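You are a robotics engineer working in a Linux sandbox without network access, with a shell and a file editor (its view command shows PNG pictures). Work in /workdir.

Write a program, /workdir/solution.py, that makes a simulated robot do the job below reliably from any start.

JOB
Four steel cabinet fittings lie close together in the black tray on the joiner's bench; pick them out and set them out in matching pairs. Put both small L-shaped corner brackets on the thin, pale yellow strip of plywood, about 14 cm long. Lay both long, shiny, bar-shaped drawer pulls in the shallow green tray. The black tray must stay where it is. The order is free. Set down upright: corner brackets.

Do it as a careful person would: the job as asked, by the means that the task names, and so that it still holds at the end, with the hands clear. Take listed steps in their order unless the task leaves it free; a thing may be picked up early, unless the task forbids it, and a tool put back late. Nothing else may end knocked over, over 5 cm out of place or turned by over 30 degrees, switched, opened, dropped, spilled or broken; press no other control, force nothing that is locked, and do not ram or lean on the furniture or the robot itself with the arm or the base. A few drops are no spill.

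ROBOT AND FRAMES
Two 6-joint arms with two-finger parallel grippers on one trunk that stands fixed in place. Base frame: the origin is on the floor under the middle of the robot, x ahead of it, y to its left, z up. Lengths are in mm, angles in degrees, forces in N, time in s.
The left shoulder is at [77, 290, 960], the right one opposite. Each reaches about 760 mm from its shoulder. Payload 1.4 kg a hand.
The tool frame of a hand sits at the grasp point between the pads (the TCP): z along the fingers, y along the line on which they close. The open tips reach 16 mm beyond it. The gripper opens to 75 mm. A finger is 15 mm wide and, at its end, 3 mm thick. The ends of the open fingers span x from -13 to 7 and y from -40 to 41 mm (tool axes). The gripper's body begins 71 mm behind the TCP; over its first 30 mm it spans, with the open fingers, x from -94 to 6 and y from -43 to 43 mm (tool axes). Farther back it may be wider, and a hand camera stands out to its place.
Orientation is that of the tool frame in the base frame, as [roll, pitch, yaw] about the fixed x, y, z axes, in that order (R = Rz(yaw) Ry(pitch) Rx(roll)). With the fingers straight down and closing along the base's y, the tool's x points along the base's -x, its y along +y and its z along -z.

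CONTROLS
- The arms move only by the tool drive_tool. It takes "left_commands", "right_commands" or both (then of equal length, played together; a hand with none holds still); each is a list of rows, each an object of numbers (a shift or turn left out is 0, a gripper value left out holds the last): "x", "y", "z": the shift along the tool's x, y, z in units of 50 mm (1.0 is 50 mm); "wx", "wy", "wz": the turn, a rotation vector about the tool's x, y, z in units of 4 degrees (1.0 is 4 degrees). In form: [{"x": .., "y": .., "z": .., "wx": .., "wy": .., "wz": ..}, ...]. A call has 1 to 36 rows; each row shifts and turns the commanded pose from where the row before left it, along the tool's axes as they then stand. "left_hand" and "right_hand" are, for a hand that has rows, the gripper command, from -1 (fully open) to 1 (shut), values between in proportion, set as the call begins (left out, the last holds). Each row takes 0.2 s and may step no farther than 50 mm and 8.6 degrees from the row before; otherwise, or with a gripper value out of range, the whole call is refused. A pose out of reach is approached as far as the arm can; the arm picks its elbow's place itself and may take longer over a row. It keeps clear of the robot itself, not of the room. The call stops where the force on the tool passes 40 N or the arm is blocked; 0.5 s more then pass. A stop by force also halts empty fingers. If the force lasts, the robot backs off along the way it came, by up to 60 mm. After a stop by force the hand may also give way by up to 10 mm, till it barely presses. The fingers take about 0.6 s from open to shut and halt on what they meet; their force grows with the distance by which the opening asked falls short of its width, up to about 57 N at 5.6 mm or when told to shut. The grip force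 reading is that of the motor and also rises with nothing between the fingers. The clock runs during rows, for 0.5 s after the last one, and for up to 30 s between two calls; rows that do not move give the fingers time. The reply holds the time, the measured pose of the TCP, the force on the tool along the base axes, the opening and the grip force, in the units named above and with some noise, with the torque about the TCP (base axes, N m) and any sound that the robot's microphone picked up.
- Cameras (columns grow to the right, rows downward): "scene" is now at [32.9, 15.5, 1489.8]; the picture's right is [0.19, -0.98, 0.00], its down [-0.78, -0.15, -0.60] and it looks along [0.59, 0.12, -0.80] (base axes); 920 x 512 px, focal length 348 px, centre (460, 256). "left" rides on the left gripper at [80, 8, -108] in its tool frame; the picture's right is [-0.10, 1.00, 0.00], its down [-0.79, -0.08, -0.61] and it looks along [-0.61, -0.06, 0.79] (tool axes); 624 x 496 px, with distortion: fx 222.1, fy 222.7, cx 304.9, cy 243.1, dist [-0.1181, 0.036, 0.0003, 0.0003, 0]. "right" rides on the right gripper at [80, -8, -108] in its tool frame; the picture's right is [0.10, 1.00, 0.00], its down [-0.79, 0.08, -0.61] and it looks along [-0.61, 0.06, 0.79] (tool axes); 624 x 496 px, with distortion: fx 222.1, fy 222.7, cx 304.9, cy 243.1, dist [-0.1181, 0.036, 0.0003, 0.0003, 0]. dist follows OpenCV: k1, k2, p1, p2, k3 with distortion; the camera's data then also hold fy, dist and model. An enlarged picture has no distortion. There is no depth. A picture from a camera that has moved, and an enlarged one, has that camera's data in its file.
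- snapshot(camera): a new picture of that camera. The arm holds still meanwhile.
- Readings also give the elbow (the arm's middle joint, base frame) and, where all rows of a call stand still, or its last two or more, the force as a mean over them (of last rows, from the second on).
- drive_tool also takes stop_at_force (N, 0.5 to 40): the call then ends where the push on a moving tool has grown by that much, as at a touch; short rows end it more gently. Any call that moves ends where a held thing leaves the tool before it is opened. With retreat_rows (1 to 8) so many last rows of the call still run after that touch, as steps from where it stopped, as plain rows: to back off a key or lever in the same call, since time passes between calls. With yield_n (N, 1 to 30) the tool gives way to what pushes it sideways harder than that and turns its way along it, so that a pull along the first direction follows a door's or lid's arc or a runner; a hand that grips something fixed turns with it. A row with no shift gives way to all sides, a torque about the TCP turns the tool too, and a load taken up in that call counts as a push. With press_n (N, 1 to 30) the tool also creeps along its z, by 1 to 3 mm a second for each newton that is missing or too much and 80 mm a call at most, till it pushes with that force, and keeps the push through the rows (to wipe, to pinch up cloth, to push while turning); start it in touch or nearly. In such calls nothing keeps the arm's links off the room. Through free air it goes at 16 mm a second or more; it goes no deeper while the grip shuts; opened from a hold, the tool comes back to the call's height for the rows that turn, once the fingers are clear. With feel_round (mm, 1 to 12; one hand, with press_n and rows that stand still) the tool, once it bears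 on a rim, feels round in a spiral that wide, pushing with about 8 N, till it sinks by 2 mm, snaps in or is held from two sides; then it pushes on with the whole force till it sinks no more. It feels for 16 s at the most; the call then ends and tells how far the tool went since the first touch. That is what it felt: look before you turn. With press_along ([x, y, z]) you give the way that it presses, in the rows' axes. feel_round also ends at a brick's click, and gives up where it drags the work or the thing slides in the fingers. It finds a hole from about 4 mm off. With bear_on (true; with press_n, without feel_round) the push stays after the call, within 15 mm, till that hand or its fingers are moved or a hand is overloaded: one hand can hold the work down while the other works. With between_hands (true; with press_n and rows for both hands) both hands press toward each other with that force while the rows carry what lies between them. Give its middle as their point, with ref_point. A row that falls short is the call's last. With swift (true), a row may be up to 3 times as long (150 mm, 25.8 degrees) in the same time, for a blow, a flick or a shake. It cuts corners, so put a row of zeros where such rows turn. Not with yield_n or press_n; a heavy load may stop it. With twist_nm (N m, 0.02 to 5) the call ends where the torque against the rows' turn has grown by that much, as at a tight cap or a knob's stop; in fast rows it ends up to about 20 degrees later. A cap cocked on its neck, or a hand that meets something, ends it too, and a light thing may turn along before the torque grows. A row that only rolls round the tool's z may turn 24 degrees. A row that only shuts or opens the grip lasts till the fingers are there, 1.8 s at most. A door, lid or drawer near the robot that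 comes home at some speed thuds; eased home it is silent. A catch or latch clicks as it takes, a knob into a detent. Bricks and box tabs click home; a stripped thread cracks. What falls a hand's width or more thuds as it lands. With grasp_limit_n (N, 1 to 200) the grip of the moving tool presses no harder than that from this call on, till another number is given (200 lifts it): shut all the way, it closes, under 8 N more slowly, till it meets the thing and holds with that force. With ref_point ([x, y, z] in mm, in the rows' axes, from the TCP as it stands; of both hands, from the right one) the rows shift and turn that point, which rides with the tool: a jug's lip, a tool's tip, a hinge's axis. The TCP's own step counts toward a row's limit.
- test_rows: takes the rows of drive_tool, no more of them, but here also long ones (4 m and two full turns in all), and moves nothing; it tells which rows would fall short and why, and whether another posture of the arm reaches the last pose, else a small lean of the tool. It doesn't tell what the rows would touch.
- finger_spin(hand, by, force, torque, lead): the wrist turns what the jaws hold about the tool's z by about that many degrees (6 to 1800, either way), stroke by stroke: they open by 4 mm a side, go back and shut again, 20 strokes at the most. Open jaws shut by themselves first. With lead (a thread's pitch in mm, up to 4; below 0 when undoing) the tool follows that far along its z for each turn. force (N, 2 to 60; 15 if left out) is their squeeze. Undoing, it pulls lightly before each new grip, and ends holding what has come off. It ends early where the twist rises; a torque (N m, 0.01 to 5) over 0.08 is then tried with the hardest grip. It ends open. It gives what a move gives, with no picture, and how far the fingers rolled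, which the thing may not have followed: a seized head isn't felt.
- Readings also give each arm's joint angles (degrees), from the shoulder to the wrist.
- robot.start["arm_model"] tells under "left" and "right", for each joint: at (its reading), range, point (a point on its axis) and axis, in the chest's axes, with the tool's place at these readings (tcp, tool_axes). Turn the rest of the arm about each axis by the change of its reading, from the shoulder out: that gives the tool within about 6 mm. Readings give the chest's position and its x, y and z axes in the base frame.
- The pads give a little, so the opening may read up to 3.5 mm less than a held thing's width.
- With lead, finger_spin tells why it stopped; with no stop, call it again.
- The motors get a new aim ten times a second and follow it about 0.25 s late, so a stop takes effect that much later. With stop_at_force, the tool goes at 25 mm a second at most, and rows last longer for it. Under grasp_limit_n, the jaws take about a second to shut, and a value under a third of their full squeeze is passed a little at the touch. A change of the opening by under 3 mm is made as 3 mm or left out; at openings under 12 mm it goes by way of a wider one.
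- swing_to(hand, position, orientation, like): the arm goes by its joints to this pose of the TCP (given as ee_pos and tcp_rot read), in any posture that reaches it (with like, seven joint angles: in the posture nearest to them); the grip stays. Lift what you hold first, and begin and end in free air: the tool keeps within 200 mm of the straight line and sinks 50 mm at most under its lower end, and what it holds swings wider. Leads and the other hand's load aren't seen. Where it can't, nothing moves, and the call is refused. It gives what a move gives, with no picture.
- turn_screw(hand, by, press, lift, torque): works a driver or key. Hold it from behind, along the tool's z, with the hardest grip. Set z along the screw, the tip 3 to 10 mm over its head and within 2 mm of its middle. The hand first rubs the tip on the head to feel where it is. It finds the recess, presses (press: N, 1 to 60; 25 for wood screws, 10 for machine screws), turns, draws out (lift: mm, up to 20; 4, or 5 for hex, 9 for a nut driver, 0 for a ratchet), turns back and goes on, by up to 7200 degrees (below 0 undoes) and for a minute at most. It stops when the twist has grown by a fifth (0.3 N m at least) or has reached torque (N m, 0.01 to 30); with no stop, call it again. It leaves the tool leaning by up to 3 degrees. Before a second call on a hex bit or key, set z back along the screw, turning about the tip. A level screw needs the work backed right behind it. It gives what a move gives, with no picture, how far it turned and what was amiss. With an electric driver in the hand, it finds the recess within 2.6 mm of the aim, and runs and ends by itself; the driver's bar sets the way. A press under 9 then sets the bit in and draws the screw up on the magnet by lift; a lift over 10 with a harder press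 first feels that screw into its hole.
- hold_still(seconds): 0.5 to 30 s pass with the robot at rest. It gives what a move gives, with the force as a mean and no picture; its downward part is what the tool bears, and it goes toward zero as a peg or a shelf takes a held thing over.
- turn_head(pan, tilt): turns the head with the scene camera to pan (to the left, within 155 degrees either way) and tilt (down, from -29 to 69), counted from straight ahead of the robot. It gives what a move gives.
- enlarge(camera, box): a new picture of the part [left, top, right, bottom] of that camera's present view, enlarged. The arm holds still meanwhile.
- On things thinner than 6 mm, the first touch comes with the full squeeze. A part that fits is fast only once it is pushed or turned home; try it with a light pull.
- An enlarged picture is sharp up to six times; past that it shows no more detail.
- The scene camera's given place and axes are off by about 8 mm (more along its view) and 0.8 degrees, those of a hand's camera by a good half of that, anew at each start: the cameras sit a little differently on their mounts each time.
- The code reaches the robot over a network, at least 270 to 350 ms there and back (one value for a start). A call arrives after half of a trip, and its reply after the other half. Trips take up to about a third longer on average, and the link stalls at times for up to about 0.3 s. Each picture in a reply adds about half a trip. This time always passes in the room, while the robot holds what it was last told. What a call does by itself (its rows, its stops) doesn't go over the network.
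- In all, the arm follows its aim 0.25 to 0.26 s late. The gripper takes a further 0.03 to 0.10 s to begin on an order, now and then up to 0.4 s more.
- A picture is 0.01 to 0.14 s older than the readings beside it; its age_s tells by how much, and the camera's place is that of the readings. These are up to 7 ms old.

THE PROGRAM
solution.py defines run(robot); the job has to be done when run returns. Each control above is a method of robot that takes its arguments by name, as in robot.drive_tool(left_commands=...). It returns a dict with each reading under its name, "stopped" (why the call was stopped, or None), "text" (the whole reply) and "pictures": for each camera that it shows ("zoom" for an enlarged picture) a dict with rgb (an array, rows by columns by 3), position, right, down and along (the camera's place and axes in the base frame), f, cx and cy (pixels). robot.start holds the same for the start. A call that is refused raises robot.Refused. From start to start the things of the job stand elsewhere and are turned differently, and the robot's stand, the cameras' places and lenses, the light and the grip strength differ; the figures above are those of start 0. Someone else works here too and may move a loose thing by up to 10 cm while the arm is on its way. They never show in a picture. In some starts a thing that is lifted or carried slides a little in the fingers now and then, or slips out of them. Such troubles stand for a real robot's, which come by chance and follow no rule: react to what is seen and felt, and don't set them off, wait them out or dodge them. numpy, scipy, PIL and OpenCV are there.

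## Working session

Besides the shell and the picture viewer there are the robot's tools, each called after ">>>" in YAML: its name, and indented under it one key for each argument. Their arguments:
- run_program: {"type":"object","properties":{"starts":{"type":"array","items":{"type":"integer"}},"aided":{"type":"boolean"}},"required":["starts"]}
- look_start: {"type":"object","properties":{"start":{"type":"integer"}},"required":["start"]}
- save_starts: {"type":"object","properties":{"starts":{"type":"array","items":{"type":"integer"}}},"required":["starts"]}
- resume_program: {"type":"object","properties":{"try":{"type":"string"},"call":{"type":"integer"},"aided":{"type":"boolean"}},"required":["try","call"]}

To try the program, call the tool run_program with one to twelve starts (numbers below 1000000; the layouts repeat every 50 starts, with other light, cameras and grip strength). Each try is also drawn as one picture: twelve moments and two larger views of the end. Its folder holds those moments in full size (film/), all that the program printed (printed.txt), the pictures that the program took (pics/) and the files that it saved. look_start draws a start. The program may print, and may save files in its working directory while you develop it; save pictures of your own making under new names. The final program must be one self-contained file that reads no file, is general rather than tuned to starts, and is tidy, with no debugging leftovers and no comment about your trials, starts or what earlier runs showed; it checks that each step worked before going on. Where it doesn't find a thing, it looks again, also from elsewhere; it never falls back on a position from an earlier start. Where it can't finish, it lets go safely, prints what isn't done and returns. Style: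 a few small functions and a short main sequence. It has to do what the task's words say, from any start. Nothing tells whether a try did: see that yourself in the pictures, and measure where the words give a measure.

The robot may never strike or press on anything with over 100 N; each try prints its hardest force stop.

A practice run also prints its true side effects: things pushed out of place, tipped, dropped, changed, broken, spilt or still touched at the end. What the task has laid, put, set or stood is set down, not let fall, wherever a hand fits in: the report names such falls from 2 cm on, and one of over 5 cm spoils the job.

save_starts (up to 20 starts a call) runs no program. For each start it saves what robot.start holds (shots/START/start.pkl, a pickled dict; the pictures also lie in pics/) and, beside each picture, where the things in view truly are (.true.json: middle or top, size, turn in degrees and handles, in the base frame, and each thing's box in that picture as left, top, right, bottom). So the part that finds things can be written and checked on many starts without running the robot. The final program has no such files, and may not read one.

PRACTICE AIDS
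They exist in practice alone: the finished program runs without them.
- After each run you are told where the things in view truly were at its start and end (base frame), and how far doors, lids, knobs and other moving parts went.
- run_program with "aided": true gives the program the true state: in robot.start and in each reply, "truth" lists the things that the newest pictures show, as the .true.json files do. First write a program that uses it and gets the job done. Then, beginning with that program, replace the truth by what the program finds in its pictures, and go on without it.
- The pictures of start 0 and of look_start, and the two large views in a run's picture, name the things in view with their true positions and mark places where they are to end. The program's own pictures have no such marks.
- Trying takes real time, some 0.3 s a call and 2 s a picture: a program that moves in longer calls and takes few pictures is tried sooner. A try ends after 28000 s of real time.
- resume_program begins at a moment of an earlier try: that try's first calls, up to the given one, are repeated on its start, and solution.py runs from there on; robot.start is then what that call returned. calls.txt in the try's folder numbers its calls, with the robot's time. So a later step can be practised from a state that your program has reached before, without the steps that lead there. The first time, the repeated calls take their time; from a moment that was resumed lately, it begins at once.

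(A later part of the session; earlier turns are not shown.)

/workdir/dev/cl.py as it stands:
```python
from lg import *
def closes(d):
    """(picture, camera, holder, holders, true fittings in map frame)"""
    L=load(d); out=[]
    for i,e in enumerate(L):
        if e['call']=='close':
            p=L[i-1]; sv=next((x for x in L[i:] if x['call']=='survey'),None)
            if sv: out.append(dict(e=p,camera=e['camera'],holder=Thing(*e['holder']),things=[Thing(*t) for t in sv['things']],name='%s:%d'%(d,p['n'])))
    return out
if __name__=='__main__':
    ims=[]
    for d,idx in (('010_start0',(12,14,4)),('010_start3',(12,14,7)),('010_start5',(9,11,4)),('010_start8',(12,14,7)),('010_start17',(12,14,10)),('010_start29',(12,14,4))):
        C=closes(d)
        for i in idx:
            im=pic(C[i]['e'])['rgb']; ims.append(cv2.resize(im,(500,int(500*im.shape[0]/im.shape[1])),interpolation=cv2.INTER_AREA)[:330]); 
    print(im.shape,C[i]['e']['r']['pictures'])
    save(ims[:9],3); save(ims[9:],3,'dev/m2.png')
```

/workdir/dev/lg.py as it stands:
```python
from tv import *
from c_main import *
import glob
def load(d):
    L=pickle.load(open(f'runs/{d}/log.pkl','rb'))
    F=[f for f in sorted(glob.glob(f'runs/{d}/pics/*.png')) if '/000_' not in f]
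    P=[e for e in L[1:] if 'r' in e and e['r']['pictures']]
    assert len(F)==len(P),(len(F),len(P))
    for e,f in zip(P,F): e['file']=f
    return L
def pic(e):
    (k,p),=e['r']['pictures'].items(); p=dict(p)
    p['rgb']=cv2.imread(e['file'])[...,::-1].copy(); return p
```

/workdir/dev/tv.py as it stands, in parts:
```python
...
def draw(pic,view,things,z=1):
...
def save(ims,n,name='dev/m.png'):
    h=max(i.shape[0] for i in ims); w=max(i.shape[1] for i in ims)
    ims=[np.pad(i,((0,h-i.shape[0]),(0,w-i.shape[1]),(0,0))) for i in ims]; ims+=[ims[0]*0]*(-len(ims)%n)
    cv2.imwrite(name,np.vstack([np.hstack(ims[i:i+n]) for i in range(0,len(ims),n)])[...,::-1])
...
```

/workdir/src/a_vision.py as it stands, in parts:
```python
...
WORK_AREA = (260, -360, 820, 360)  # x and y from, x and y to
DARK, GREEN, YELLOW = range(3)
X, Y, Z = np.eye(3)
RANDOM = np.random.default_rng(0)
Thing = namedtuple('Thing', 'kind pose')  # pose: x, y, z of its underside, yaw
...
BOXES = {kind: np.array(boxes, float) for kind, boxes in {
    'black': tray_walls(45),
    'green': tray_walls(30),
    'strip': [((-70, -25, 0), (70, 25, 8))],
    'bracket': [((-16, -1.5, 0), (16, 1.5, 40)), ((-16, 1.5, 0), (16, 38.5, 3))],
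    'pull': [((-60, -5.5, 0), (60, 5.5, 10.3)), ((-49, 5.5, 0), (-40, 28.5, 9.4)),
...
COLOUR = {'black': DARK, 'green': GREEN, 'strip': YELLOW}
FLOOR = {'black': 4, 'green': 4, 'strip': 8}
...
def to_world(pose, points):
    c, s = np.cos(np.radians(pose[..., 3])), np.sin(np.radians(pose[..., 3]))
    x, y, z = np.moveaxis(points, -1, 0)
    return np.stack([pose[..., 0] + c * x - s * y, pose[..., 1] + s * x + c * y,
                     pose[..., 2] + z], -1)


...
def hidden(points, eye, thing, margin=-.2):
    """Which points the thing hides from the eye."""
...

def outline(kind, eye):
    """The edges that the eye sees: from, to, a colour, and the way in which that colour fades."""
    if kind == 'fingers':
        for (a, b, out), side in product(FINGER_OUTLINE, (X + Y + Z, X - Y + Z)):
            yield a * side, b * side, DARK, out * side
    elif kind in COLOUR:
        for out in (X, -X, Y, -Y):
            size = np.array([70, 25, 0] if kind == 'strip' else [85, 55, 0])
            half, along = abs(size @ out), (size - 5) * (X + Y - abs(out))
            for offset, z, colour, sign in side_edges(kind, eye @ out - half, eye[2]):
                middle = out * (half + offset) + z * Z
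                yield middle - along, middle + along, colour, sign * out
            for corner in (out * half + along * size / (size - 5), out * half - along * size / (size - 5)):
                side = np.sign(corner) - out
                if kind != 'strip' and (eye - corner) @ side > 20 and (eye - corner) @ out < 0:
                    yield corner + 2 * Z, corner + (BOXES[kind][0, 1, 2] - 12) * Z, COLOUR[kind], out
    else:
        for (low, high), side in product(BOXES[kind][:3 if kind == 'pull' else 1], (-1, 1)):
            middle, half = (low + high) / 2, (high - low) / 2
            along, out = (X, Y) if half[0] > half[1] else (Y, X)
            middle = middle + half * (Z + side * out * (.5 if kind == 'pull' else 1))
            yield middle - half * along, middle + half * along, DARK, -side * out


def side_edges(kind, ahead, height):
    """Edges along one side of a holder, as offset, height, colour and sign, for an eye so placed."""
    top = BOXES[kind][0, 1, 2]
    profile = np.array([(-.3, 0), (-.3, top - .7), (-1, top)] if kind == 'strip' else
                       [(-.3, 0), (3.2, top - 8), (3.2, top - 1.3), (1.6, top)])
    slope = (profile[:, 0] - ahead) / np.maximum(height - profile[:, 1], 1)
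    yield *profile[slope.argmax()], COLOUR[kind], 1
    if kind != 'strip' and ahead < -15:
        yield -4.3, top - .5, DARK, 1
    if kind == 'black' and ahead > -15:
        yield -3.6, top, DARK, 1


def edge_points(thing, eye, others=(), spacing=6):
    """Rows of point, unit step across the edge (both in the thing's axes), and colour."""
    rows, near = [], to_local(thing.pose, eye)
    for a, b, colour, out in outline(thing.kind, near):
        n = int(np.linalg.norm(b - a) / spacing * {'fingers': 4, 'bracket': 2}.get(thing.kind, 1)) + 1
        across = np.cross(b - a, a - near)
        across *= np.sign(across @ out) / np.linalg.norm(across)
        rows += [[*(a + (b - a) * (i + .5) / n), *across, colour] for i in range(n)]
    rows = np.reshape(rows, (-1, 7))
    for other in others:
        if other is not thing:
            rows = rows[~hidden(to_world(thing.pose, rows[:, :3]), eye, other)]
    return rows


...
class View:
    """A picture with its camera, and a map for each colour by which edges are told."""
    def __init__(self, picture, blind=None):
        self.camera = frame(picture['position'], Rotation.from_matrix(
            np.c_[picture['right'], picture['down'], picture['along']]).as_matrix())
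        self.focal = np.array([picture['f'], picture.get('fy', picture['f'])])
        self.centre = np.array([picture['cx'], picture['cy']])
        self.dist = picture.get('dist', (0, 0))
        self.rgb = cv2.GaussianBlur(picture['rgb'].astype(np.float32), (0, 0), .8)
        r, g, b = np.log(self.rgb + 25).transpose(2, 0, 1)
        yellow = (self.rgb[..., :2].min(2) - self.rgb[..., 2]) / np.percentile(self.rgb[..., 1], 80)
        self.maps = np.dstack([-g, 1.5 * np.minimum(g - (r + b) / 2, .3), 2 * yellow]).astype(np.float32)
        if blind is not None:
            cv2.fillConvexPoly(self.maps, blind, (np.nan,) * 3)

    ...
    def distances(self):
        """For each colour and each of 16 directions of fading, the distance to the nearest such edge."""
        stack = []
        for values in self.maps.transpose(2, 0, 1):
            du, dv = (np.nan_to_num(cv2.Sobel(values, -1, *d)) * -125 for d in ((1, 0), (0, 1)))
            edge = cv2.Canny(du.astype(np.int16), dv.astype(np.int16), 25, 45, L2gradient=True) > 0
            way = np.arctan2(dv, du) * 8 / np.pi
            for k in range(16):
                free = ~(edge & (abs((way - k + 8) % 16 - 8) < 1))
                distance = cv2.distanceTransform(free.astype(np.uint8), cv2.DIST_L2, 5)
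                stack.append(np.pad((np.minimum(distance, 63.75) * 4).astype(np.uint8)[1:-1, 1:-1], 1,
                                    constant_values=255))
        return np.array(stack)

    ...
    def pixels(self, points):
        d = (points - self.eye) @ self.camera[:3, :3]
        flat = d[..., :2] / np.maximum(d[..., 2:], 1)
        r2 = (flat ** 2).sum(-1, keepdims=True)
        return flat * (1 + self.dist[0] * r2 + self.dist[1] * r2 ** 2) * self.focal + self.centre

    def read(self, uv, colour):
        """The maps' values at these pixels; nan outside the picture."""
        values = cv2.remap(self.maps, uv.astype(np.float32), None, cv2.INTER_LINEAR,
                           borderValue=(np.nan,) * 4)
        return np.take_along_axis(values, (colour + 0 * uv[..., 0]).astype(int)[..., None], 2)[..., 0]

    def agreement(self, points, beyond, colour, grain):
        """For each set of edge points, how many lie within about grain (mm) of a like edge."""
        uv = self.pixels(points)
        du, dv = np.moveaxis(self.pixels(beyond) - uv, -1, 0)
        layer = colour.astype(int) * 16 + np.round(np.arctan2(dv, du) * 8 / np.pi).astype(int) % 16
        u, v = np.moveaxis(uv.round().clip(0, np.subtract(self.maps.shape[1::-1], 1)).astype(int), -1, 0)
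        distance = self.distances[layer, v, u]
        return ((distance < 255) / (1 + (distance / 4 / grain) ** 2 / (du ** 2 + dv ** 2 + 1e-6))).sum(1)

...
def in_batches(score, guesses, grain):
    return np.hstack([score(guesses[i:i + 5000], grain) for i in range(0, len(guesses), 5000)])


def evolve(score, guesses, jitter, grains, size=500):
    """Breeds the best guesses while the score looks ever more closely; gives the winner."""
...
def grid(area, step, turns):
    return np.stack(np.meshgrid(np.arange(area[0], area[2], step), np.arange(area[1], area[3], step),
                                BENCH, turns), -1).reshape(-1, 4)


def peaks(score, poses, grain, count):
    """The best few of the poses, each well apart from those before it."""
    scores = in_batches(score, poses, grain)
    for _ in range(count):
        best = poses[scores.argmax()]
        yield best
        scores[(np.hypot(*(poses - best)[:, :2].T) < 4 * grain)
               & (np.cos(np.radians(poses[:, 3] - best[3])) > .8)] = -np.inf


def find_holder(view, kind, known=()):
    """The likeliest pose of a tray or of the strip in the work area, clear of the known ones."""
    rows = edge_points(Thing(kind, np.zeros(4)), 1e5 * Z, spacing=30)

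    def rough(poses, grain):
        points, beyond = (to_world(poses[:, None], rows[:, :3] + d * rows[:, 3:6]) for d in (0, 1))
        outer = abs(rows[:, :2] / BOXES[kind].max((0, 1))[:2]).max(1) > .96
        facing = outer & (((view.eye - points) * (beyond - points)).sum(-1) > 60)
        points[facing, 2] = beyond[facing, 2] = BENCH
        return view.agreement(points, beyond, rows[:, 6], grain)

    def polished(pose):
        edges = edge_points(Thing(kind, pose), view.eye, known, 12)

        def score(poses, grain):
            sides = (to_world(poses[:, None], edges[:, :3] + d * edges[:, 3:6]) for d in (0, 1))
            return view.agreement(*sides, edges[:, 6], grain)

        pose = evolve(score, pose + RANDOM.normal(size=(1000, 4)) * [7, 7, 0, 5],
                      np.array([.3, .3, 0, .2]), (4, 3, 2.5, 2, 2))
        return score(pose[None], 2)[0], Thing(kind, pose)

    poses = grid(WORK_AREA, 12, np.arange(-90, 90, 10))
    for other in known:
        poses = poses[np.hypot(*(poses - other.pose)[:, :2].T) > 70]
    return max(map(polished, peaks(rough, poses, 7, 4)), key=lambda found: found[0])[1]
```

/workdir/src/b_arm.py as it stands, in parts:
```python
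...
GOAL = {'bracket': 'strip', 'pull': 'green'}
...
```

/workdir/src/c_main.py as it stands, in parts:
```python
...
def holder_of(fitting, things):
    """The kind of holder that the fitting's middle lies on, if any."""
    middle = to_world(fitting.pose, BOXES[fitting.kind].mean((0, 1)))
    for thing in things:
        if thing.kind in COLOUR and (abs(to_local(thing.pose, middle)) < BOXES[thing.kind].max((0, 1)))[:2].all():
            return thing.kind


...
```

View /workdir/dev/m.png

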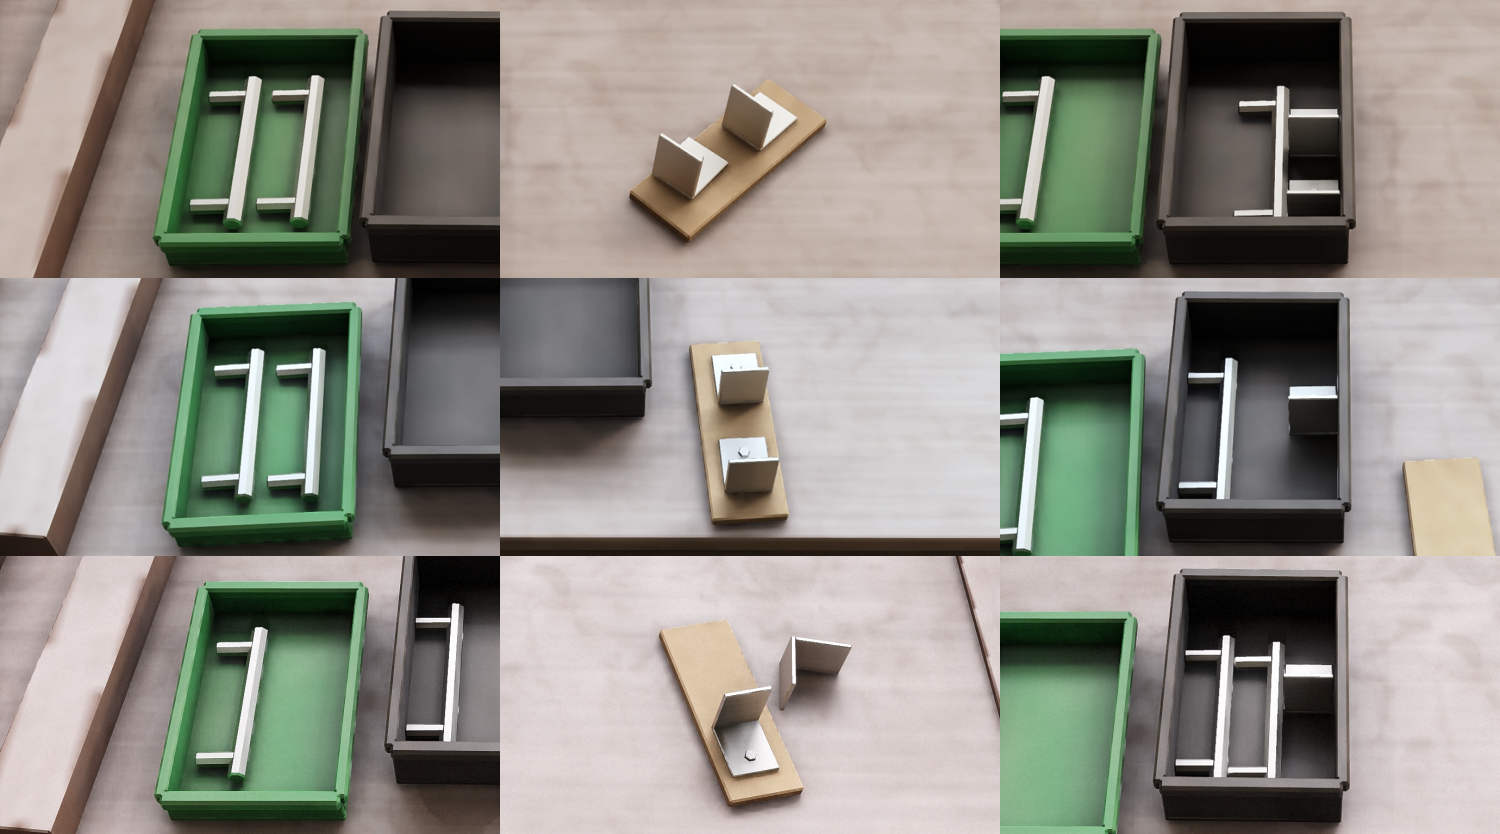

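View /workdir/dev/m2.png

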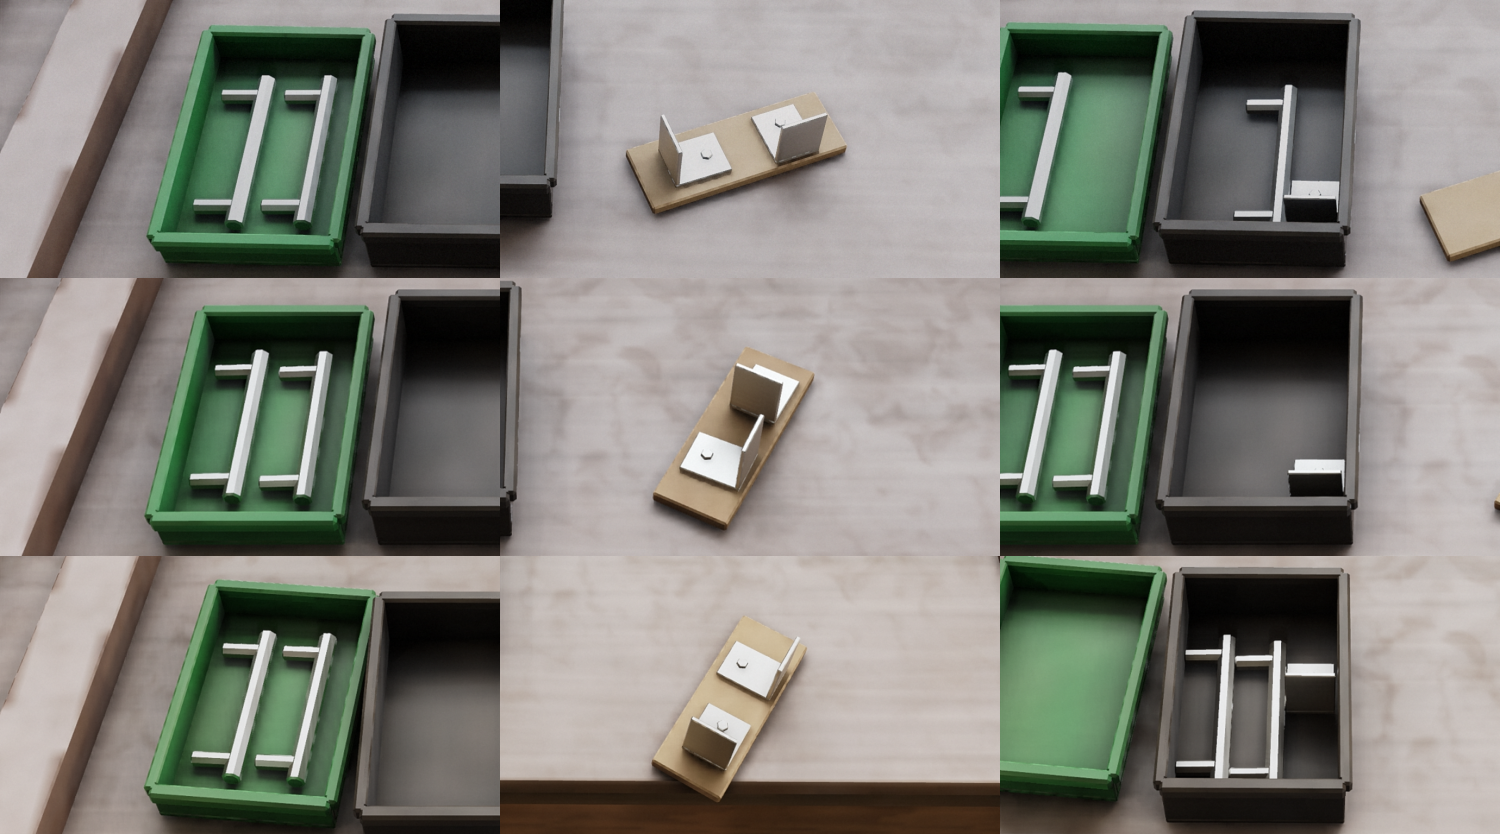

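```bash
cd /workdir; cp -r src src_v1; python3 - <<'E'
s=open('src/a_vision.py').read()
s=s.replace("DARK, GREEN, YELLOW = range(3)","DARK, GREEN, YELLOW, PALE = range(4)")
a=s.index("    else:\n        for (low, high), side in product"); b=s.index("def side_edges")
s=s[:a]+'''    else:
        for (low, high), out in product(BOXES[kind], (X, -X, Y, -Y)):
            middle, half = (low + high) / 2, (high - low) / 2
            along, way = X + Y - abs(out), out + Z
            if kind == 'pull' and half @ along > 6:
                way = np.cross(along, eye - middle)
                way *= np.sign(way @ out) / np.linalg.norm(way)
                way = way if way[2] > 0 else out
            elif kind == 'pull' and low[1] > 0:
                continue
            yield middle + half * (way - along), middle + half * (way + along), PALE, out


'''+s[b:]
s=s.replace("self.maps = np.dstack([-g, 1.5 * np.minimum(g - (r + b) / 2, .3), 2 * yellow]).astype(np.float32)","self.maps = np.dstack([-g, 1.5 * np.minimum(g - (r + b) / 2, .3), 2 * yellow, b]).astype(np.float32)")
s=s.replace("(np.nan,) * 3)","(np.nan,) * 4)")
s=s.replace("def agreement(self, points, beyond, colour, grain):","def agreement(self, points, beyond, colour, grain, toll=0):")
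s=s.replace("""        return ((distance < 255) / (1 + (distance / 4 / grain) ** 2 / (du ** 2 + dv ** 2 + 1e-6))).sum(1)""",
"""        match = 1 / (1 + (distance / 4 / grain) ** 2 / (du ** 2 + dv ** 2 + 1e-6))
        return ((distance < 255) * (match - toll)).sum(1)""")
s=s.replace("np.minimum(distance, 63.75)","np.minimum(distance, 63.5)")
s=s.replace("""    for other in others:
        if other is not thing:
            rows""","""    for other in others:
        if other is not thing or thing.kind == 'bracket':
            rows""")
s=s.replace("{'fingers': 4, 'bracket': 2}.get(thing.kind, 1)","(4 if thing.kind == 'fingers' else 1)")
s+='''

def corners(kind):
    return np.array([list(product(*box.T)) for box in BOXES[kind]])


def silhouette(view, points):
    mask = np.zeros(view.maps.shape[:2], np.uint8)
    return cv2.fillConvexPoly(mask, cv2.convexHull(view.pixels(points).astype(np.int32)), 1) > 0


def find_fitting(view, kind, holder):
    """The likeliest fitting of that kind on the holder, and the length of edge that speaks for it."""
    floor = holder.pose[2] + FLOOR[holder.kind]
    room = {'strip': (80, 35)}.get(holder.kind, (84, 54))
    footprint = corners(kind).reshape(-1, 3)

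    def scorer(pose, spacing):
        fitting = Thing(kind, pose)
        edges = edge_points(fitting, view.eye, [fitting], spacing)

        def score(poses, grain):
            sides = (to_world(poses[:, None], edges[:, :3] + d * edges[:, 3:6]) for d in (0, 1))
            return view.agreement(*sides, edges[:, 6], grain, .3) * spacing
        return score

    def polished(pose):
        for scatter, grains in ((3, (2, 1.5)), (1, (1, 1, 1))):
            pose = evolve(scorer(pose, 3), pose + RANDOM.normal(size=(300, 4)) * scatter * (1, 1, 0, 1.5),
                          np.array([.3, .3, 0, .3]), grains, 300)
        return scorer(pose, 3)(pose[None], 1)[0], Thing(kind, pose)

    poses, scores = [], []
    for yaw in np.arange(0, 360, 10):
        local = grid((-90, -60, 90, 60), 4, yaw)
        local = local[(abs(to_world(local[:, None], footprint)[..., :2]) < room).all((1, 2))]
        if len(local):
            poses.append(np.c_[to_world(holder.pose, local[:, :3] * (X + Y) + FLOOR[holder.kind] * Z),
                               local[:, 3] + holder.pose[3]])
            scores.append(scorer(poses[-1].mean(0), 7)(poses[-1], 2.5))
    poses, scores = np.vstack(poses), np.hstack(scores)
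    return max(map(polished, peaks(scores, poses, 10, 5)), key=lambda found: found[0], default=(0, None))


def find_fittings(view, holder, things):
    """All the fittings on the holder. Each one that is found is blotted out of the view."""
    if holder.kind != 'strip':
        mouth = np.array(list(product((-79.5, 79.5), (-49.5, 49.5), BOXES[holder.kind][0, 1, 2:])))
        view.distances[:, ~silhouette(view, to_world(holder.pose, mouth))] = 255
    fittings = []
    for _ in range(4):
        length, fitting = max((find_fitting(view, kind, holder) for kind in ('pull', 'bracket')),
                              key=lambda found: found[0])
        SCORES.append(length)  # DEV
        if length < 30:
            break
        fittings.append(fitting)
        for box in corners(fitting.kind):
            grown = box + 1.5 * np.sign(box - box.mean(0))
            view.distances[:, silhouette(view, to_world(fitting.pose, grown))] = 255
    return fittings
SCORES = []  # DEV
'''
s=s.replace('''def peaks(score, poses, grain, count):
    """The best few of the poses, each well apart from those before it."""
    scores = in_batches(score, poses, grain)
''','''def peaks(scores, poses, apart, count):
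    """The best few of the poses, each well apart from those before it."""
''').replace("< 4 * grain)","< apart)").replace("peaks(rough, poses, 7, 4)","peaks(in_batches(rough, poses, 7), poses, 28, 4)")
open('src/a_vision.py','w').write(s)
E
cat > dev/t6.py <<'E'
from cl import *
import a_vision as A
from multiprocessing import Pool
def work(c):
    p=pic(c['e']); v=View(p); v.camera=c['camera']; t0=time.time(); A.SCORES.clear()
    H=[t for t in c['things'] if t.kind in COLOUR]
    F=A.find_fittings(v,c['holder'],H)
    T=[t for t in c['things'] if t.kind in GOAL and holder_of(t,H)==c['holder'].kind]
    o=[]; bad=len(F)!=len(T)
    for f,sc in zip(F,A.SCORES):
        m=[t for t in T if t.kind==f.kind]
        if not m: o.append('FALSE %s%.0f'%(f.kind[0],sc)); bad=True; continue
        t=min(m,key=lambda t:np.hypot(*(t.pose-f.pose)[:2])); d=f.pose-t.pose; d[3]=(d[3]+180)%360-180
        bad|=abs(d[[0,1]]).max()>3 or abs(d[3])>5
        o.append('%s%.0f(%.1f,%.1f,%.0f)'%(f.kind[0],sc,d[0],d[1],d[3]))
    im=draw(p,v,F)[::2,::2] if bad else None
    return c['name'],c['holder'].kind,len(T),o,list(A.SCORES),F,bad,im,time.time()-t0
if __name__=='__main__':
    C=[c for d in sorted(glob.glob('runs/'+sys.argv[1])) for c in closes(d[5:])[:15]][::int(sys.argv[2])]
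    R=Pool(2).map(work,C); ims=[]
    for name,k,n,o,sc,F,bad,im,dt in R:
        if bad or len(sys.argv)>3: print(name,k,n,' '.join(o),'rest %.0f'%sc[-1],'%.1fs'%dt,'BAD' if bad else '')
        if bad: ims.append(im)
    for k in COLOUR:
        for kind in GOAL:
            s=[x for r in R if r[1]==k and not r[6] for x,f in zip(r[4],r[5]) if f.kind==kind]
            if s: print(k,kind,len(s),np.percentile(s,[0,10,50,100]).round())
        print(k,'rest',np.percentile([r[4][-1] for r in R if r[1]==k and len(r[4])>len(r[5])] or [0],[50,90,100]).round(),'time %.1f'%np.mean([r[8] for r in R if r[1]==k] or [0]))
    if ims: save(ims[:9],3)
E
export OMP_NUM_THREADS=1 OPENBLAS_NUM_THREADS=1; time python3 dev/t6.py '010*' 2 v 2>&1 | tail -70
```

```text
010_start0:19 green 0 FALSE b38 rest 27 2.0s BAD
010_start0:21 strip 0 FALSE p31 rest 0 1.5s BAD
010_start0:58 black 3 p95(0.7,-0.3,0) b71(-17.8,-17.6,90) b56(-1.7,0.5,-0) b34(39.6,84.7,-90) rest 34 2.7s BAD
010_start0:93 green 1 p154(-0.3,0.8,-0) p44(-20.6,27.0,180) FALSE b33 rest 23 2.8s BAD
010_start0:95 strip 1 b88(-4.0,2.5,0) b39(-6.2,10.5,-94) rest 26 1.7s BAD
010_start0:130 black 1 b59(-1.5,1.1,0) b32(41.1,86.0,-90) rest 15 2.1s BAD
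010_start0:168 green 2 p177(0.4,-0.1,-0) p160(0.1,-0.5,1) p38(-20.6,25.7,180) FALSE b31 rest 31 3.0s BAD
010_start0:170 strip 2 FALSE p97 b78(-2.9,2.5,0) b37(-3.0,2.2,1) rest 29 2.3s BAD
010_start17:20 black 4 p133(0.5,0.8,-0) p103(0.7,-1.3,-0) b63(-0.5,-0.7,-1) b48(-0.5,1.9,1) rest 48 3.1s 
010_start17:58 green 1 p181(0.9,-0.9,0) p67(-20.0,27.5,-180) rest 26 2.4s BAD
010_start17:60 strip 0  rest 29 1.1s 
010_start17:94 black 2 p95(0.3,0.6,0) b34(-0.5,1.1,1) p30(-16.0,55.8,180) rest 11 2.9s BAD
010_start17:130 green 2 p191(0.6,-1.0,-0) p153(1.2,0.3,2) p65(-20.0,27.5,-180) FALSE b30 rest 30 2.8s BAD
010_start17:132 strip 1 b113(-1.4,0.9,-1) FALSE p50 rest 29 1.8s BAD
010_start17:167 black 0 FALSE p30 rest 4 2.0s BAD
010_start26:19 green 0  rest 24 1.4s 
010_start26:21 strip 0  rest 27 1.1s 
010_start26:56 black 3 p92(-0.1,-1.7,-0) b64(-1.3,1.2,-0) p57(-6.3,-42.5,-1) b38(39.4,85.2,-90) rest 38 3.1s BAD
010_start26:93 green 1 p157(0.2,-0.9,1) p68(-18.2,29.2,180) rest 29 2.6s BAD
010_start26:95 strip 1 b71(-5.9,1.8,-0) b43(-16.8,-12.3,91) FALSE p38 rest 26 2.2s BAD
010_start26:130 black 1 FALSE p47 rest 29 1.9s BAD
010_start26:133 green 2 p172(-0.9,0.6,-0) p166(0.1,-0.9,0) p67(-18.5,29.3,-180) FALSE b36 rest 36 3.1s BAD
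010_start26:135 strip 1 b68(-6.1,1.3,1) b47(-17.3,-12.2,89) FALSE p32 rest 26 2.3s BAD
010_start29:20 black 4 p153(-0.7,0.7,0) p115(0.3,-1.8,0) b80(-0.5,0.9,-1) p66(-7.0,-42.8,-1) rest 66 3.0s BAD
010_start29:56 green 0  rest 26 1.5s 
010_start29:58 strip 1 b86(0.2,-0.6,0) FALSE p56 rest 18 2.0s BAD
010_start29:93 black 2 p136(0.4,0.2,-0) b80(-1.1,0.7,-2) rest 8 2.5s 
010_start29:128 green 2 p170(-1.0,-0.7,-0) p155(-0.2,0.4,1) p61(-17.4,30.5,179) rest 26 2.9s BAD
010_start29:130 strip 1 b85(0.5,-0.8,0) FALSE p56 rest 29 1.9s BAD
010_start29:171 black 0  rest 25 1.5s 
010_start3:19 green 0  rest 23 1.4s 
010_start3:21 strip 0  rest 26 1.1s 
010_start3:57 black 3 p158(-0.1,-0.4,-0) p118(0.1,-3.2,0) b61(-0.2,1.0,-1) rest 26 3.0s BAD
010_start3:95 green 1 p150(0.3,0.7,0) p62(-21.5,27.9,180) rest 27 2.5s BAD
010_start3:97 strip 1 b85(-1.2,0.5,0) FALSE p45 rest 22 1.9s BAD
010_start3:136 black 1 p124(0.1,-0.3,1) rest 26 2.0s 
010_start3:172 green 2 p175(-0.5,1.6,0) p148(0.2,0.8,0) p65(-21.4,27.8,-180) FALSE b33 rest 33 2.9s BAD
010_start3:174 strip 2 FALSE p108 b63(-2.4,0.9,0) b49(-0.6,0.2,-1) rest 23 2.2s BAD
010_start36:20 black 4 p163(-0.4,0.3,-0) p89(0.3,-2.5,0) b70(-0.9,-0.1,1) b60(-0.7,-2.3,1) rest 60 2.9s 
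010_start36:53 green 0  rest 21 1.5s 
010_start36:55 strip 1 b81(-4.4,0.0,-0) FALSE p48 rest 12 1.8s BAD
010_start36:93 black 2 p103(0.3,-0.1,0) b73(-1.9,1.1,-2) p41(4.8,34.5,-179) rest 13 3.3s BAD
010_start36:127 green 1 p152(1.0,0.9,-1) p60(-20.6,29.6,179) rest 27 2.6s BAD
010_start36:129 strip 2 b108(-3.6,0.5,1) b81(-4.4,0.2,-0) FALSE p74 rest 17 2.2s BAD
010_start36:173 black 0  rest 23 1.5s 
010_start5:19 green 0 FALSE b46 FALSE p35 rest 30 2.5s BAD
010_start5:21 strip 0  rest 28 1.1s 
010_start5:54 black 3 p167(-0.4,0.4,-0) p114(-0.1,-2.1,0) b81(39.7,0.0,179) b56(66.0,66.1,-101) rest 56 3.0s BAD
010_start5:88 green 1 p157(-0.2,-1.1,0) p71(-20.5,27.8,180) FALSE b39 FALSE b43 rest 43 2.9s BAD
010_start5:90 strip 1 b128(-0.4,0.9,1) FALSE p48 rest 15 1.8s BAD
010_start5:151 black 1 p124(0.3,0.2,0) FALSE b45 p48(-5.6,-67.3,-0) FALSE b48 rest 48 3.0s BAD
010_start5:159 green 1 p159(0.2,-1.1,0) p70(-19.2,27.7,180) FALSE b36 FALSE b42 rest 42 3.0s BAD
010_start5:161 strip 1 b131(-0.6,0.8,0) FALSE p46 b35(20.7,-32.7,-112) rest 5 2.4s BAD
010_start8:20 black 4 p135(0.0,0.6,-0) p105(-0.3,-1.7,0) b47(63.8,66.7,-88) b59(39.5,3.8,-176) rest 59 3.2s BAD
010_start8:55 green 1 p206(-0.4,-1.3,-0) p67(-19.0,28.9,-180) FALSE b43 FALSE b32 rest 32 3.1s BAD
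010_start8:57 strip 0  rest 24 1.2s 
010_start8:92 black 2 p101(1.1,-0.8,2) b43(130.2,61.7,173) b39(125.8,16.1,135) rest 29 2.9s BAD
010_start8:129 green 2 p211(-0.9,-0.7,-0) p152(-0.3,-1.3,-0) p68(-19.0,29.8,-180) FALSE b39 rest 39 3.0s BAD
010_start8:131 strip 1 b94(-0.4,-0.3,-1) FALSE p54 rest 8 1.9s BAD
010_start8:169 black 0 FALSE b41 rest 29 1.9s BAD
black bracket 5 [48. 53. 63. 80.]
black pull 6 [ 89.  96. 129. 163.]
black rest [24. 29. 29.] time 2.6
green rest [26. 29. 30.] time 2.5
strip rest [25. 29. 29.] time 1.8
real	1m15.022s
user	2m16.644s
sys	0m1.581s
```

```bash
cd /workdir; cat > dev/t7.py <<'E'
from cl import *
ims=[]
for d in sorted(glob.glob('runs/010*')):
    C=closes(d[5:]); row=[]
    for c in (C[1],C[9],C[11]):
        p=pic(c['e']); v=View(p); v.camera=c['camera']; u=v.pixels(c['holder'].pose[:3]+[0,0,15]).astype(int)
        b=v.rgb[...,2]/np.percentile(v.rgb[...,2],70)
        im=(cv2.applyColorMap(np.clip(b*170,0,255).astype(np.uint8),cv2.COLORMAP_JET)[...,::-1]).copy()
        x0=max(u[0]-200,0); row.append(cv2.resize(im[20:490,x0:x0+400],None,fx=.62,fy=.62,interpolation=cv2.INTER_AREA))
    ims+=row
save(ims,6)
E
python3 dev/t7.py
```

```text
(no output)
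```

View /workdir/dev/m.png

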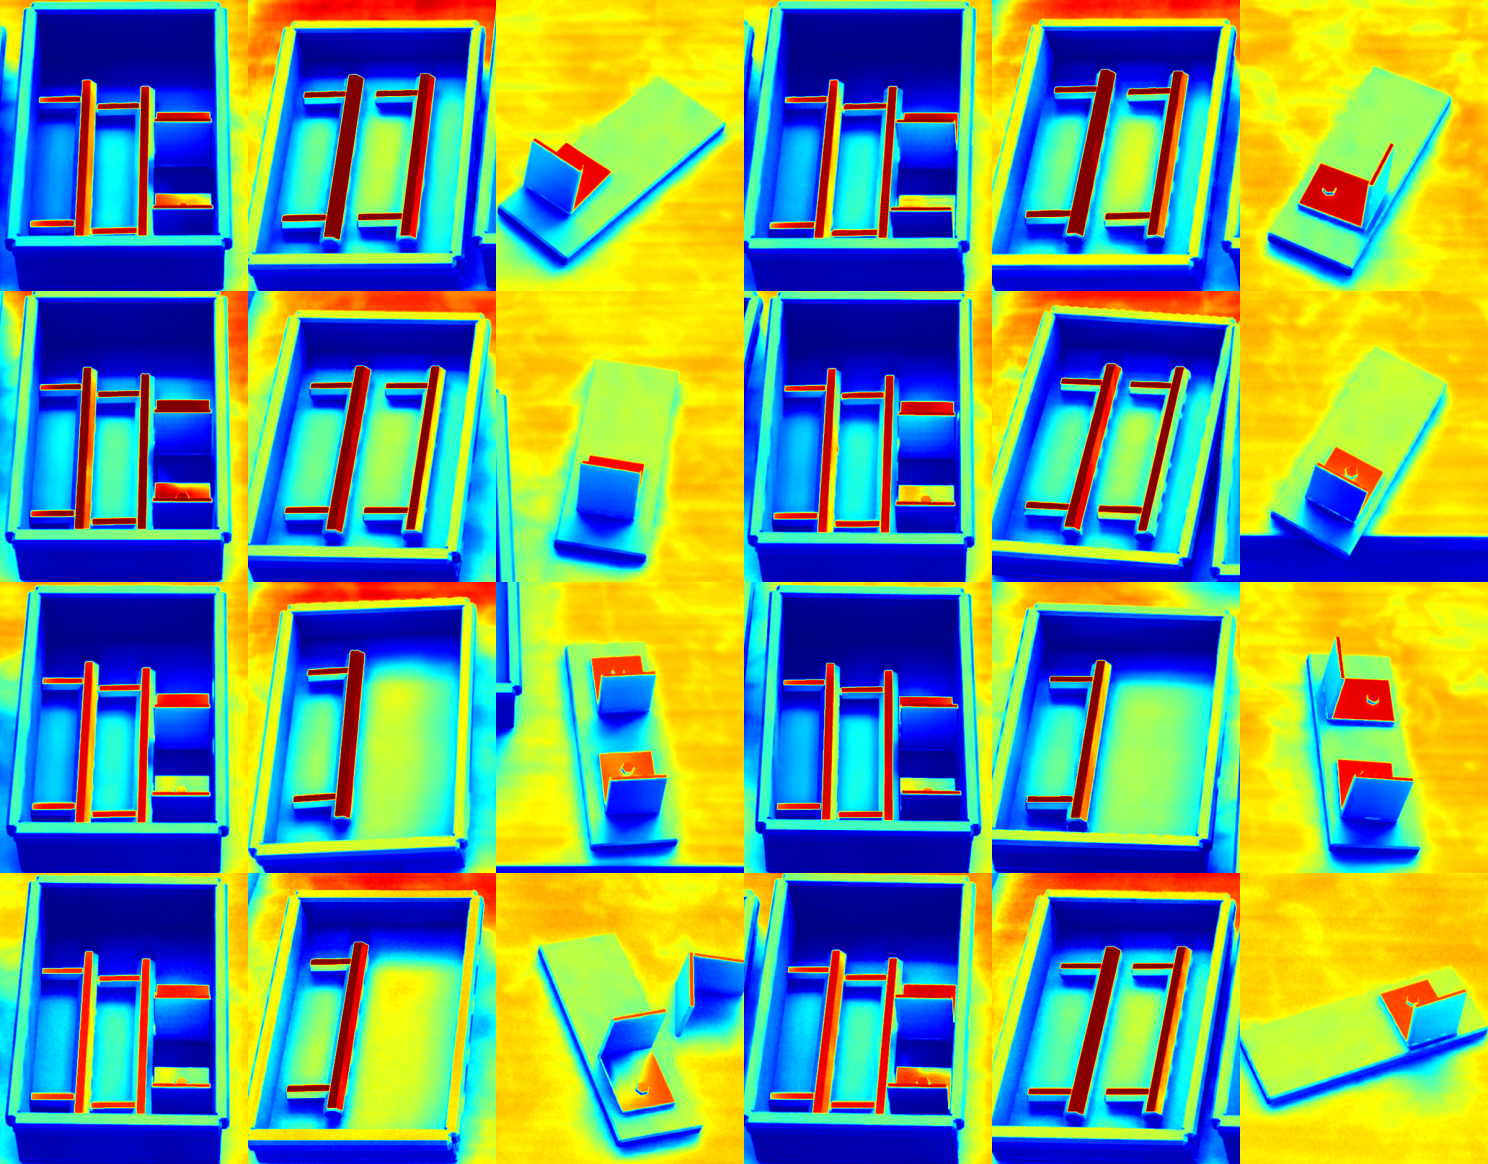

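```bash
cd /workdir; python3 - <<'E'
s=open('src/a_vision.py').read()
s=s.replace("def agreement(self, points, beyond, colour, grain, toll=0):","def agreement(self, points, beyond, colour, grain):")
s=s.replace("""        match = 1 / (1 + (distance / 4 / grain) ** 2 / (du ** 2 + dv ** 2 + 1e-6))
        return ((distance < 255) * (match - toll)).sum(1)""","""        return ((distance < 255) / (1 + (distance / 4 / grain) ** 2 / (du ** 2 + dv ** 2 + 1e-6))).sum(1)""")
s=s.replace("np.minimum(distance, 63.5)","np.minimum(distance, 63.75)")
a=s.index("    else:\n        for (low, high), out in product"); b=s.index("def side_edges")
s=s[:a]+'''    else:
        for (middle, half), out in product(top_faces(kind), (X, -X, Y, -Y)):
            along = X + Y - abs(out)
            if half @ along > 6:
                yield middle + half * (out - along), middle + half * (out + along), PALE, out


'''+s[b:]
s=s.replace('''def outline(kind, eye):''','''def top_faces(kind):
    """Middle and half size of a fitting's upward faces; a pull's rods are six-sided."""
    for low, high in BOXES[kind]:
        half = (high - low) / 2 * (X + Y)
        yield high - half, np.where((kind == 'pull') & (half < 6), half / 2, half)


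def outline(kind, eye):''')
a=s.index("def silhouette(")
s=s[:a]+'''def silhouette(view, pose, points):
    hull = cv2.convexHull(view.pixels(to_world(pose, points)).astype(np.int32))
    return cv2.fillConvexPoly(np.zeros(view.rgb.shape[:2], np.uint8), hull, 1) > 0


def sheen(view, holder):
    """For each pixel, how much it looks like steel that faces upward; 0 off the holder."""
    green, blue = view.rgb[..., 1], view.rgb[..., 2]
    pale = (blue - 2 * np.maximum(green - blue - 20, 0)) / np.percentile(blue, 85)
    half = (69, 24) if holder.kind == 'strip' else (80, 50)
    mouth = np.array(list(product(*np.outer(half, (-1, 1)), BOXES[holder.kind][0, 1, 2:])))
    return np.clip((pale - .7) * 3, -1, 1.5) * silhouette(view, holder.pose, mouth)


def find_fitting(view, evidence, kind, holder):
    """The likeliest fitting of that kind on the holder, and the area that speaks for it."""
    maps = {0: evidence, 1: cv2.dilate(evidence, np.ones((9, 9)))}

    def scorer(pose, spacing):
        points = []
        for middle, half in top_faces(kind):
            counts = (2 * half[:2] // spacing + 1).astype(int)
            points += [(*(middle + half * (u, v, 0)), 4 * half[0] * half[1] / counts.prod())
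                       for u, v in product(*((2 * np.arange(n) + 1) / n - 1 for n in counts))]
        points = np.array(points)
        points = points[~hidden(to_world(pose, points[:, :3]), view.eye, Thing(kind, pose))]

        def score(poses, grain):
            uv = view.pixels(to_world(poses[:, None], points[:, :3])).astype(np.float32)
            return cv2.remap(maps[grain > 2], uv, None, cv2.INTER_LINEAR) @ points[:, 3]
        return score

    def polished(pose):
        for scatter, grains in ((3, (3, 2, 2)), (1, (1, .7, .5))):
            pose = evolve(scorer(pose, 2), pose + RANDOM.normal(size=(200, 4)) * scatter * (X + Y + 0 * Z).tolist().__add__([1.5]),
                          np.array([.3, .3, 0, .3]), grains, 200)
        return scorer(pose, 2)(pose[None], 1)[0], Thing(kind, pose)

    poses, scores = [], []
    for yaw in np.arange(0, 360, 10):
        local = grid((-90, -60, 90, 60), 4, yaw)
        reach = abs(to_world(local[:, None], corners(kind).reshape(-1, 3))[..., :2])
        local = local[(reach < {'strip': (80, 40)}.get(holder.kind, (85, 55))).all((1, 2))]
        if len(local):
            poses.append(np.c_[to_world(holder.pose, local[:, :3] * (X + Y) + FLOOR[holder.kind] * Z),
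                               local[:, 3] + holder.pose[3]])
            scores.append(scorer(poses[-1].mean(0), 4)(poses[-1], 3))
    return max(map(polished, peaks(np.hstack(scores), np.vstack(poses), 10, 5)), key=lambda found: found[0])


def find_fittings(view, holder, things):
    """All the fittings on the holder. Each one that is found is blotted out of the evidence."""
    evidence, fittings = sheen(view, holder).astype(np.float32), []
    for _ in range(4):
        area, fitting = max((find_fitting(view, evidence, kind, holder) for kind in ('pull', 'bracket')),
                            key=lambda found: found[0])
        SCORES.append(area)  # DEV
        if area < 100:
            break
        fittings.append(fitting)
        for box in corners(fitting.kind):
            evidence[silhouette(view, fitting.pose, box + 1.5 * np.sign(box - box.mean(0)))] = 0
    return fittings
SCORES = []  # DEV
'''
s=s.replace("scatter * (X + Y + 0 * Z).tolist().__add__([1.5])","scatter * (1, 1, 0, 1.5)")
open('src/a_vision.py','w').write(s)
E
export OMP_NUM_THREADS=1 OPENBLAS_NUM_THREADS=1; time python3 dev/t6.py '010*' 2 v 2>&1 | grep -v " 0  rest" | tail -70
```

```text
010_start0:58 black 3 p1064(-0.3,0.1,-0) b307(-1.6,0.2,1) b305(-1.6,0.1,0) rest 0 1.9s 
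010_start0:93 green 1 p1237(-0.8,-1.5,1) rest 0 0.9s 
010_start0:95 strip 1 b745(-3.6,2.3,-0) rest 96 0.9s BAD
010_start0:130 black 1 b405(-1.1,0.4,0) rest 0 1.0s 
010_start0:168 green 2 p1231(-0.6,-2.3,1) p1198(-0.4,-0.4,-0) rest 0 1.6s 
010_start0:170 strip 2 b712(-2.9,2.2,1) b732(-2.8,2.6,-1) rest 88 1.4s 
010_start17:20 black 4 p1113(-4.9,0.6,180) p950(-7.4,0.7,180) p192(-0.3,-1.4,-0) b154(-0.3,-0.5,-0) rest 154 1.9s BAD
010_start17:58 green 1 p1226(0.2,-1.6,1) rest 0 0.9s 
010_start17:94 black 2 p1080(-0.2,0.5,0) b475(-0.0,-0.3,2) rest 0 1.6s 
010_start17:130 green 2 p1231(0.2,-1.7,1) p1212(-0.4,0.7,0) rest 0 1.6s 
010_start17:132 strip 1 b1681(-0.6,1.0,0) rest 56 1.0s 
010_start26:21 strip 0 FALSE b197 rest 45 0.9s BAD
010_start26:56 black 3 p1124(-0.3,1.1,-0) b472(-1.6,0.8,0) b363(-1.3,1.2,0) rest 0 2.1s 
010_start26:93 green 1 p1172(-0.9,0.3,0) rest 0 0.9s 
010_start26:95 strip 1 b363(36.4,-25.3,90) b205(114.9,-9.2,-90) rest 29 1.3s BAD
010_start26:130 black 1 b408(-1.1,-0.3,-0) rest 0 0.9s 
010_start26:133 green 2 p1174(-0.7,0.4,-0) p1168(-0.7,0.3,0) rest 0 1.4s 
010_start26:135 strip 1 b363(36.3,-25.4,90) b189(100.7,-48.1,90) rest 44 1.3s BAD
010_start29:20 black 4 p1151(-5.2,0.6,-180) p964(-7.0,0.8,180) b256(-0.2,1.6,0) p207(-0.3,-1.3,0) rest 207 1.9s BAD
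010_start29:58 strip 1 b791(43.2,-1.9,-90) rest 55 1.0s BAD
010_start29:93 black 2 p1126(-0.2,0.3,-1) b458(-1.0,0.1,-1) rest 0 1.5s 
010_start29:128 green 2 p1195(-1.3,1.0,0) p1194(-1.3,0.4,-0) rest 0 1.5s 
010_start29:130 strip 1 b791(43.4,-1.9,-90) rest 46 1.0s BAD
010_start3:21 strip 0 FALSE b213 FALSE b181 FALSE b136 rest 91 1.8s BAD
010_start3:57 black 3 p1154(-5.0,-0.8,180) p966(-6.8,-0.1,180) p219(-0.4,-2.6,0) b115(-0.1,1.2,-0) rest 115 1.9s BAD
010_start3:95 green 1 p1192(-0.3,-1.2,1) rest 0 1.0s 
010_start3:97 strip 1 b939(57.0,4.2,-179) b100(103.0,-16.7,91) rest 76 1.5s BAD
010_start3:136 black 1 p1096(-0.6,-0.2,1) rest 0 1.2s 
010_start3:172 green 2 p1192(-0.2,-1.2,1) p1177(-0.8,1.5,0) rest 0 1.6s 
010_start3:174 strip 2 b755(-0.2,0.3,-1) b791(-2.0,0.6,-0) rest 39 1.5s 
010_start36:20 black 4 p1094(-0.4,0.2,0) p1074(-0.2,0.4,-0) b395(-0.6,0.7,-0) b150(-0.9,3.2,0) rest 150 2.1s BAD
010_start36:55 strip 1 b774(-4.2,0.4,-1) b101(83.8,10.0,-3) rest 29 1.2s BAD
010_start36:93 black 2 p1090(-0.5,0.2,-0) b401(-1.6,1.7,-2) rest 0 1.6s 
010_start36:127 green 1 p1175(-0.2,0.7,-1) rest 0 1.1s 
010_start36:129 strip 2 b1550(-3.8,0.3,1) b772(-4.0,0.4,-1) rest 100 1.4s BAD
010_start5:21 strip 0 FALSE b352 FALSE b255 FALSE b217 FALSE b166 rest 166 2.0s BAD
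010_start5:54 black 3 p1074(-5.4,0.3,-180) p933(-7.3,0.7,180) p189(-0.3,-1.7,0) b109(-0.2,1.5,-1) rest 109 2.1s BAD
010_start5:88 green 1 p1180(-0.8,0.2,-0) rest 0 1.1s 
010_start5:90 strip 1 b662(-17.0,-31.0,-90) b271(59.5,2.5,0) b133(81.8,25.7,0) rest 42 2.2s BAD
010_start5:151 black 1 p1030(-0.3,0.2,0) rest 0 1.2s 
010_start5:159 green 1 p1177(-0.8,0.1,0) rest 0 1.0s 
010_start5:161 strip 1 b648(-16.8,-30.9,-90) b205(71.9,-13.3,-90) b125(40.8,-19.6,-91) rest 44 1.9s BAD
010_start8:20 black 4 p1129(-5.2,0.7,180) p957(-6.4,0.8,180) b370(-0.1,-0.9,1) p184(-0.3,-1.4,0) rest 184 2.2s BAD
010_start8:55 green 1 p1139(-0.4,-2.7,1) rest 0 1.1s 
010_start8:57 strip 0 FALSE b621 FALSE b523 FALSE b498 FALSE b216 rest 216 2.1s BAD
010_start8:92 black 2 p1096(-0.4,0.5,-0) b613(-0.0,-1.4,1) rest 0 1.8s 
010_start8:129 green 2 p1124(-0.4,-2.3,1) p1120(-1.0,0.1,-0) rest 0 1.6s 
010_start8:131 strip 1 b947(42.9,-4.8,107) b521(-16.3,57.4,58) b382(22.0,50.3,-180) b156(3.6,71.6,90) rest 156 2.1s BAD
black bracket 10 [305. 307. 407. 613.]
black pull 8 [1030. 1054. 1093. 1126.]
black rest [0. 0. 0.] time 1.5
green pull 20 [1120. 1138. 1186. 1237.]
green rest [0. 0. 0.] time 1.0
strip bracket 5 [ 712.  720.  755. 1681.]
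strip rest [ 46.  93. 100.] time 1.4
real	0m43.152s
user	1m18.950s
sys	0m0.462s
```

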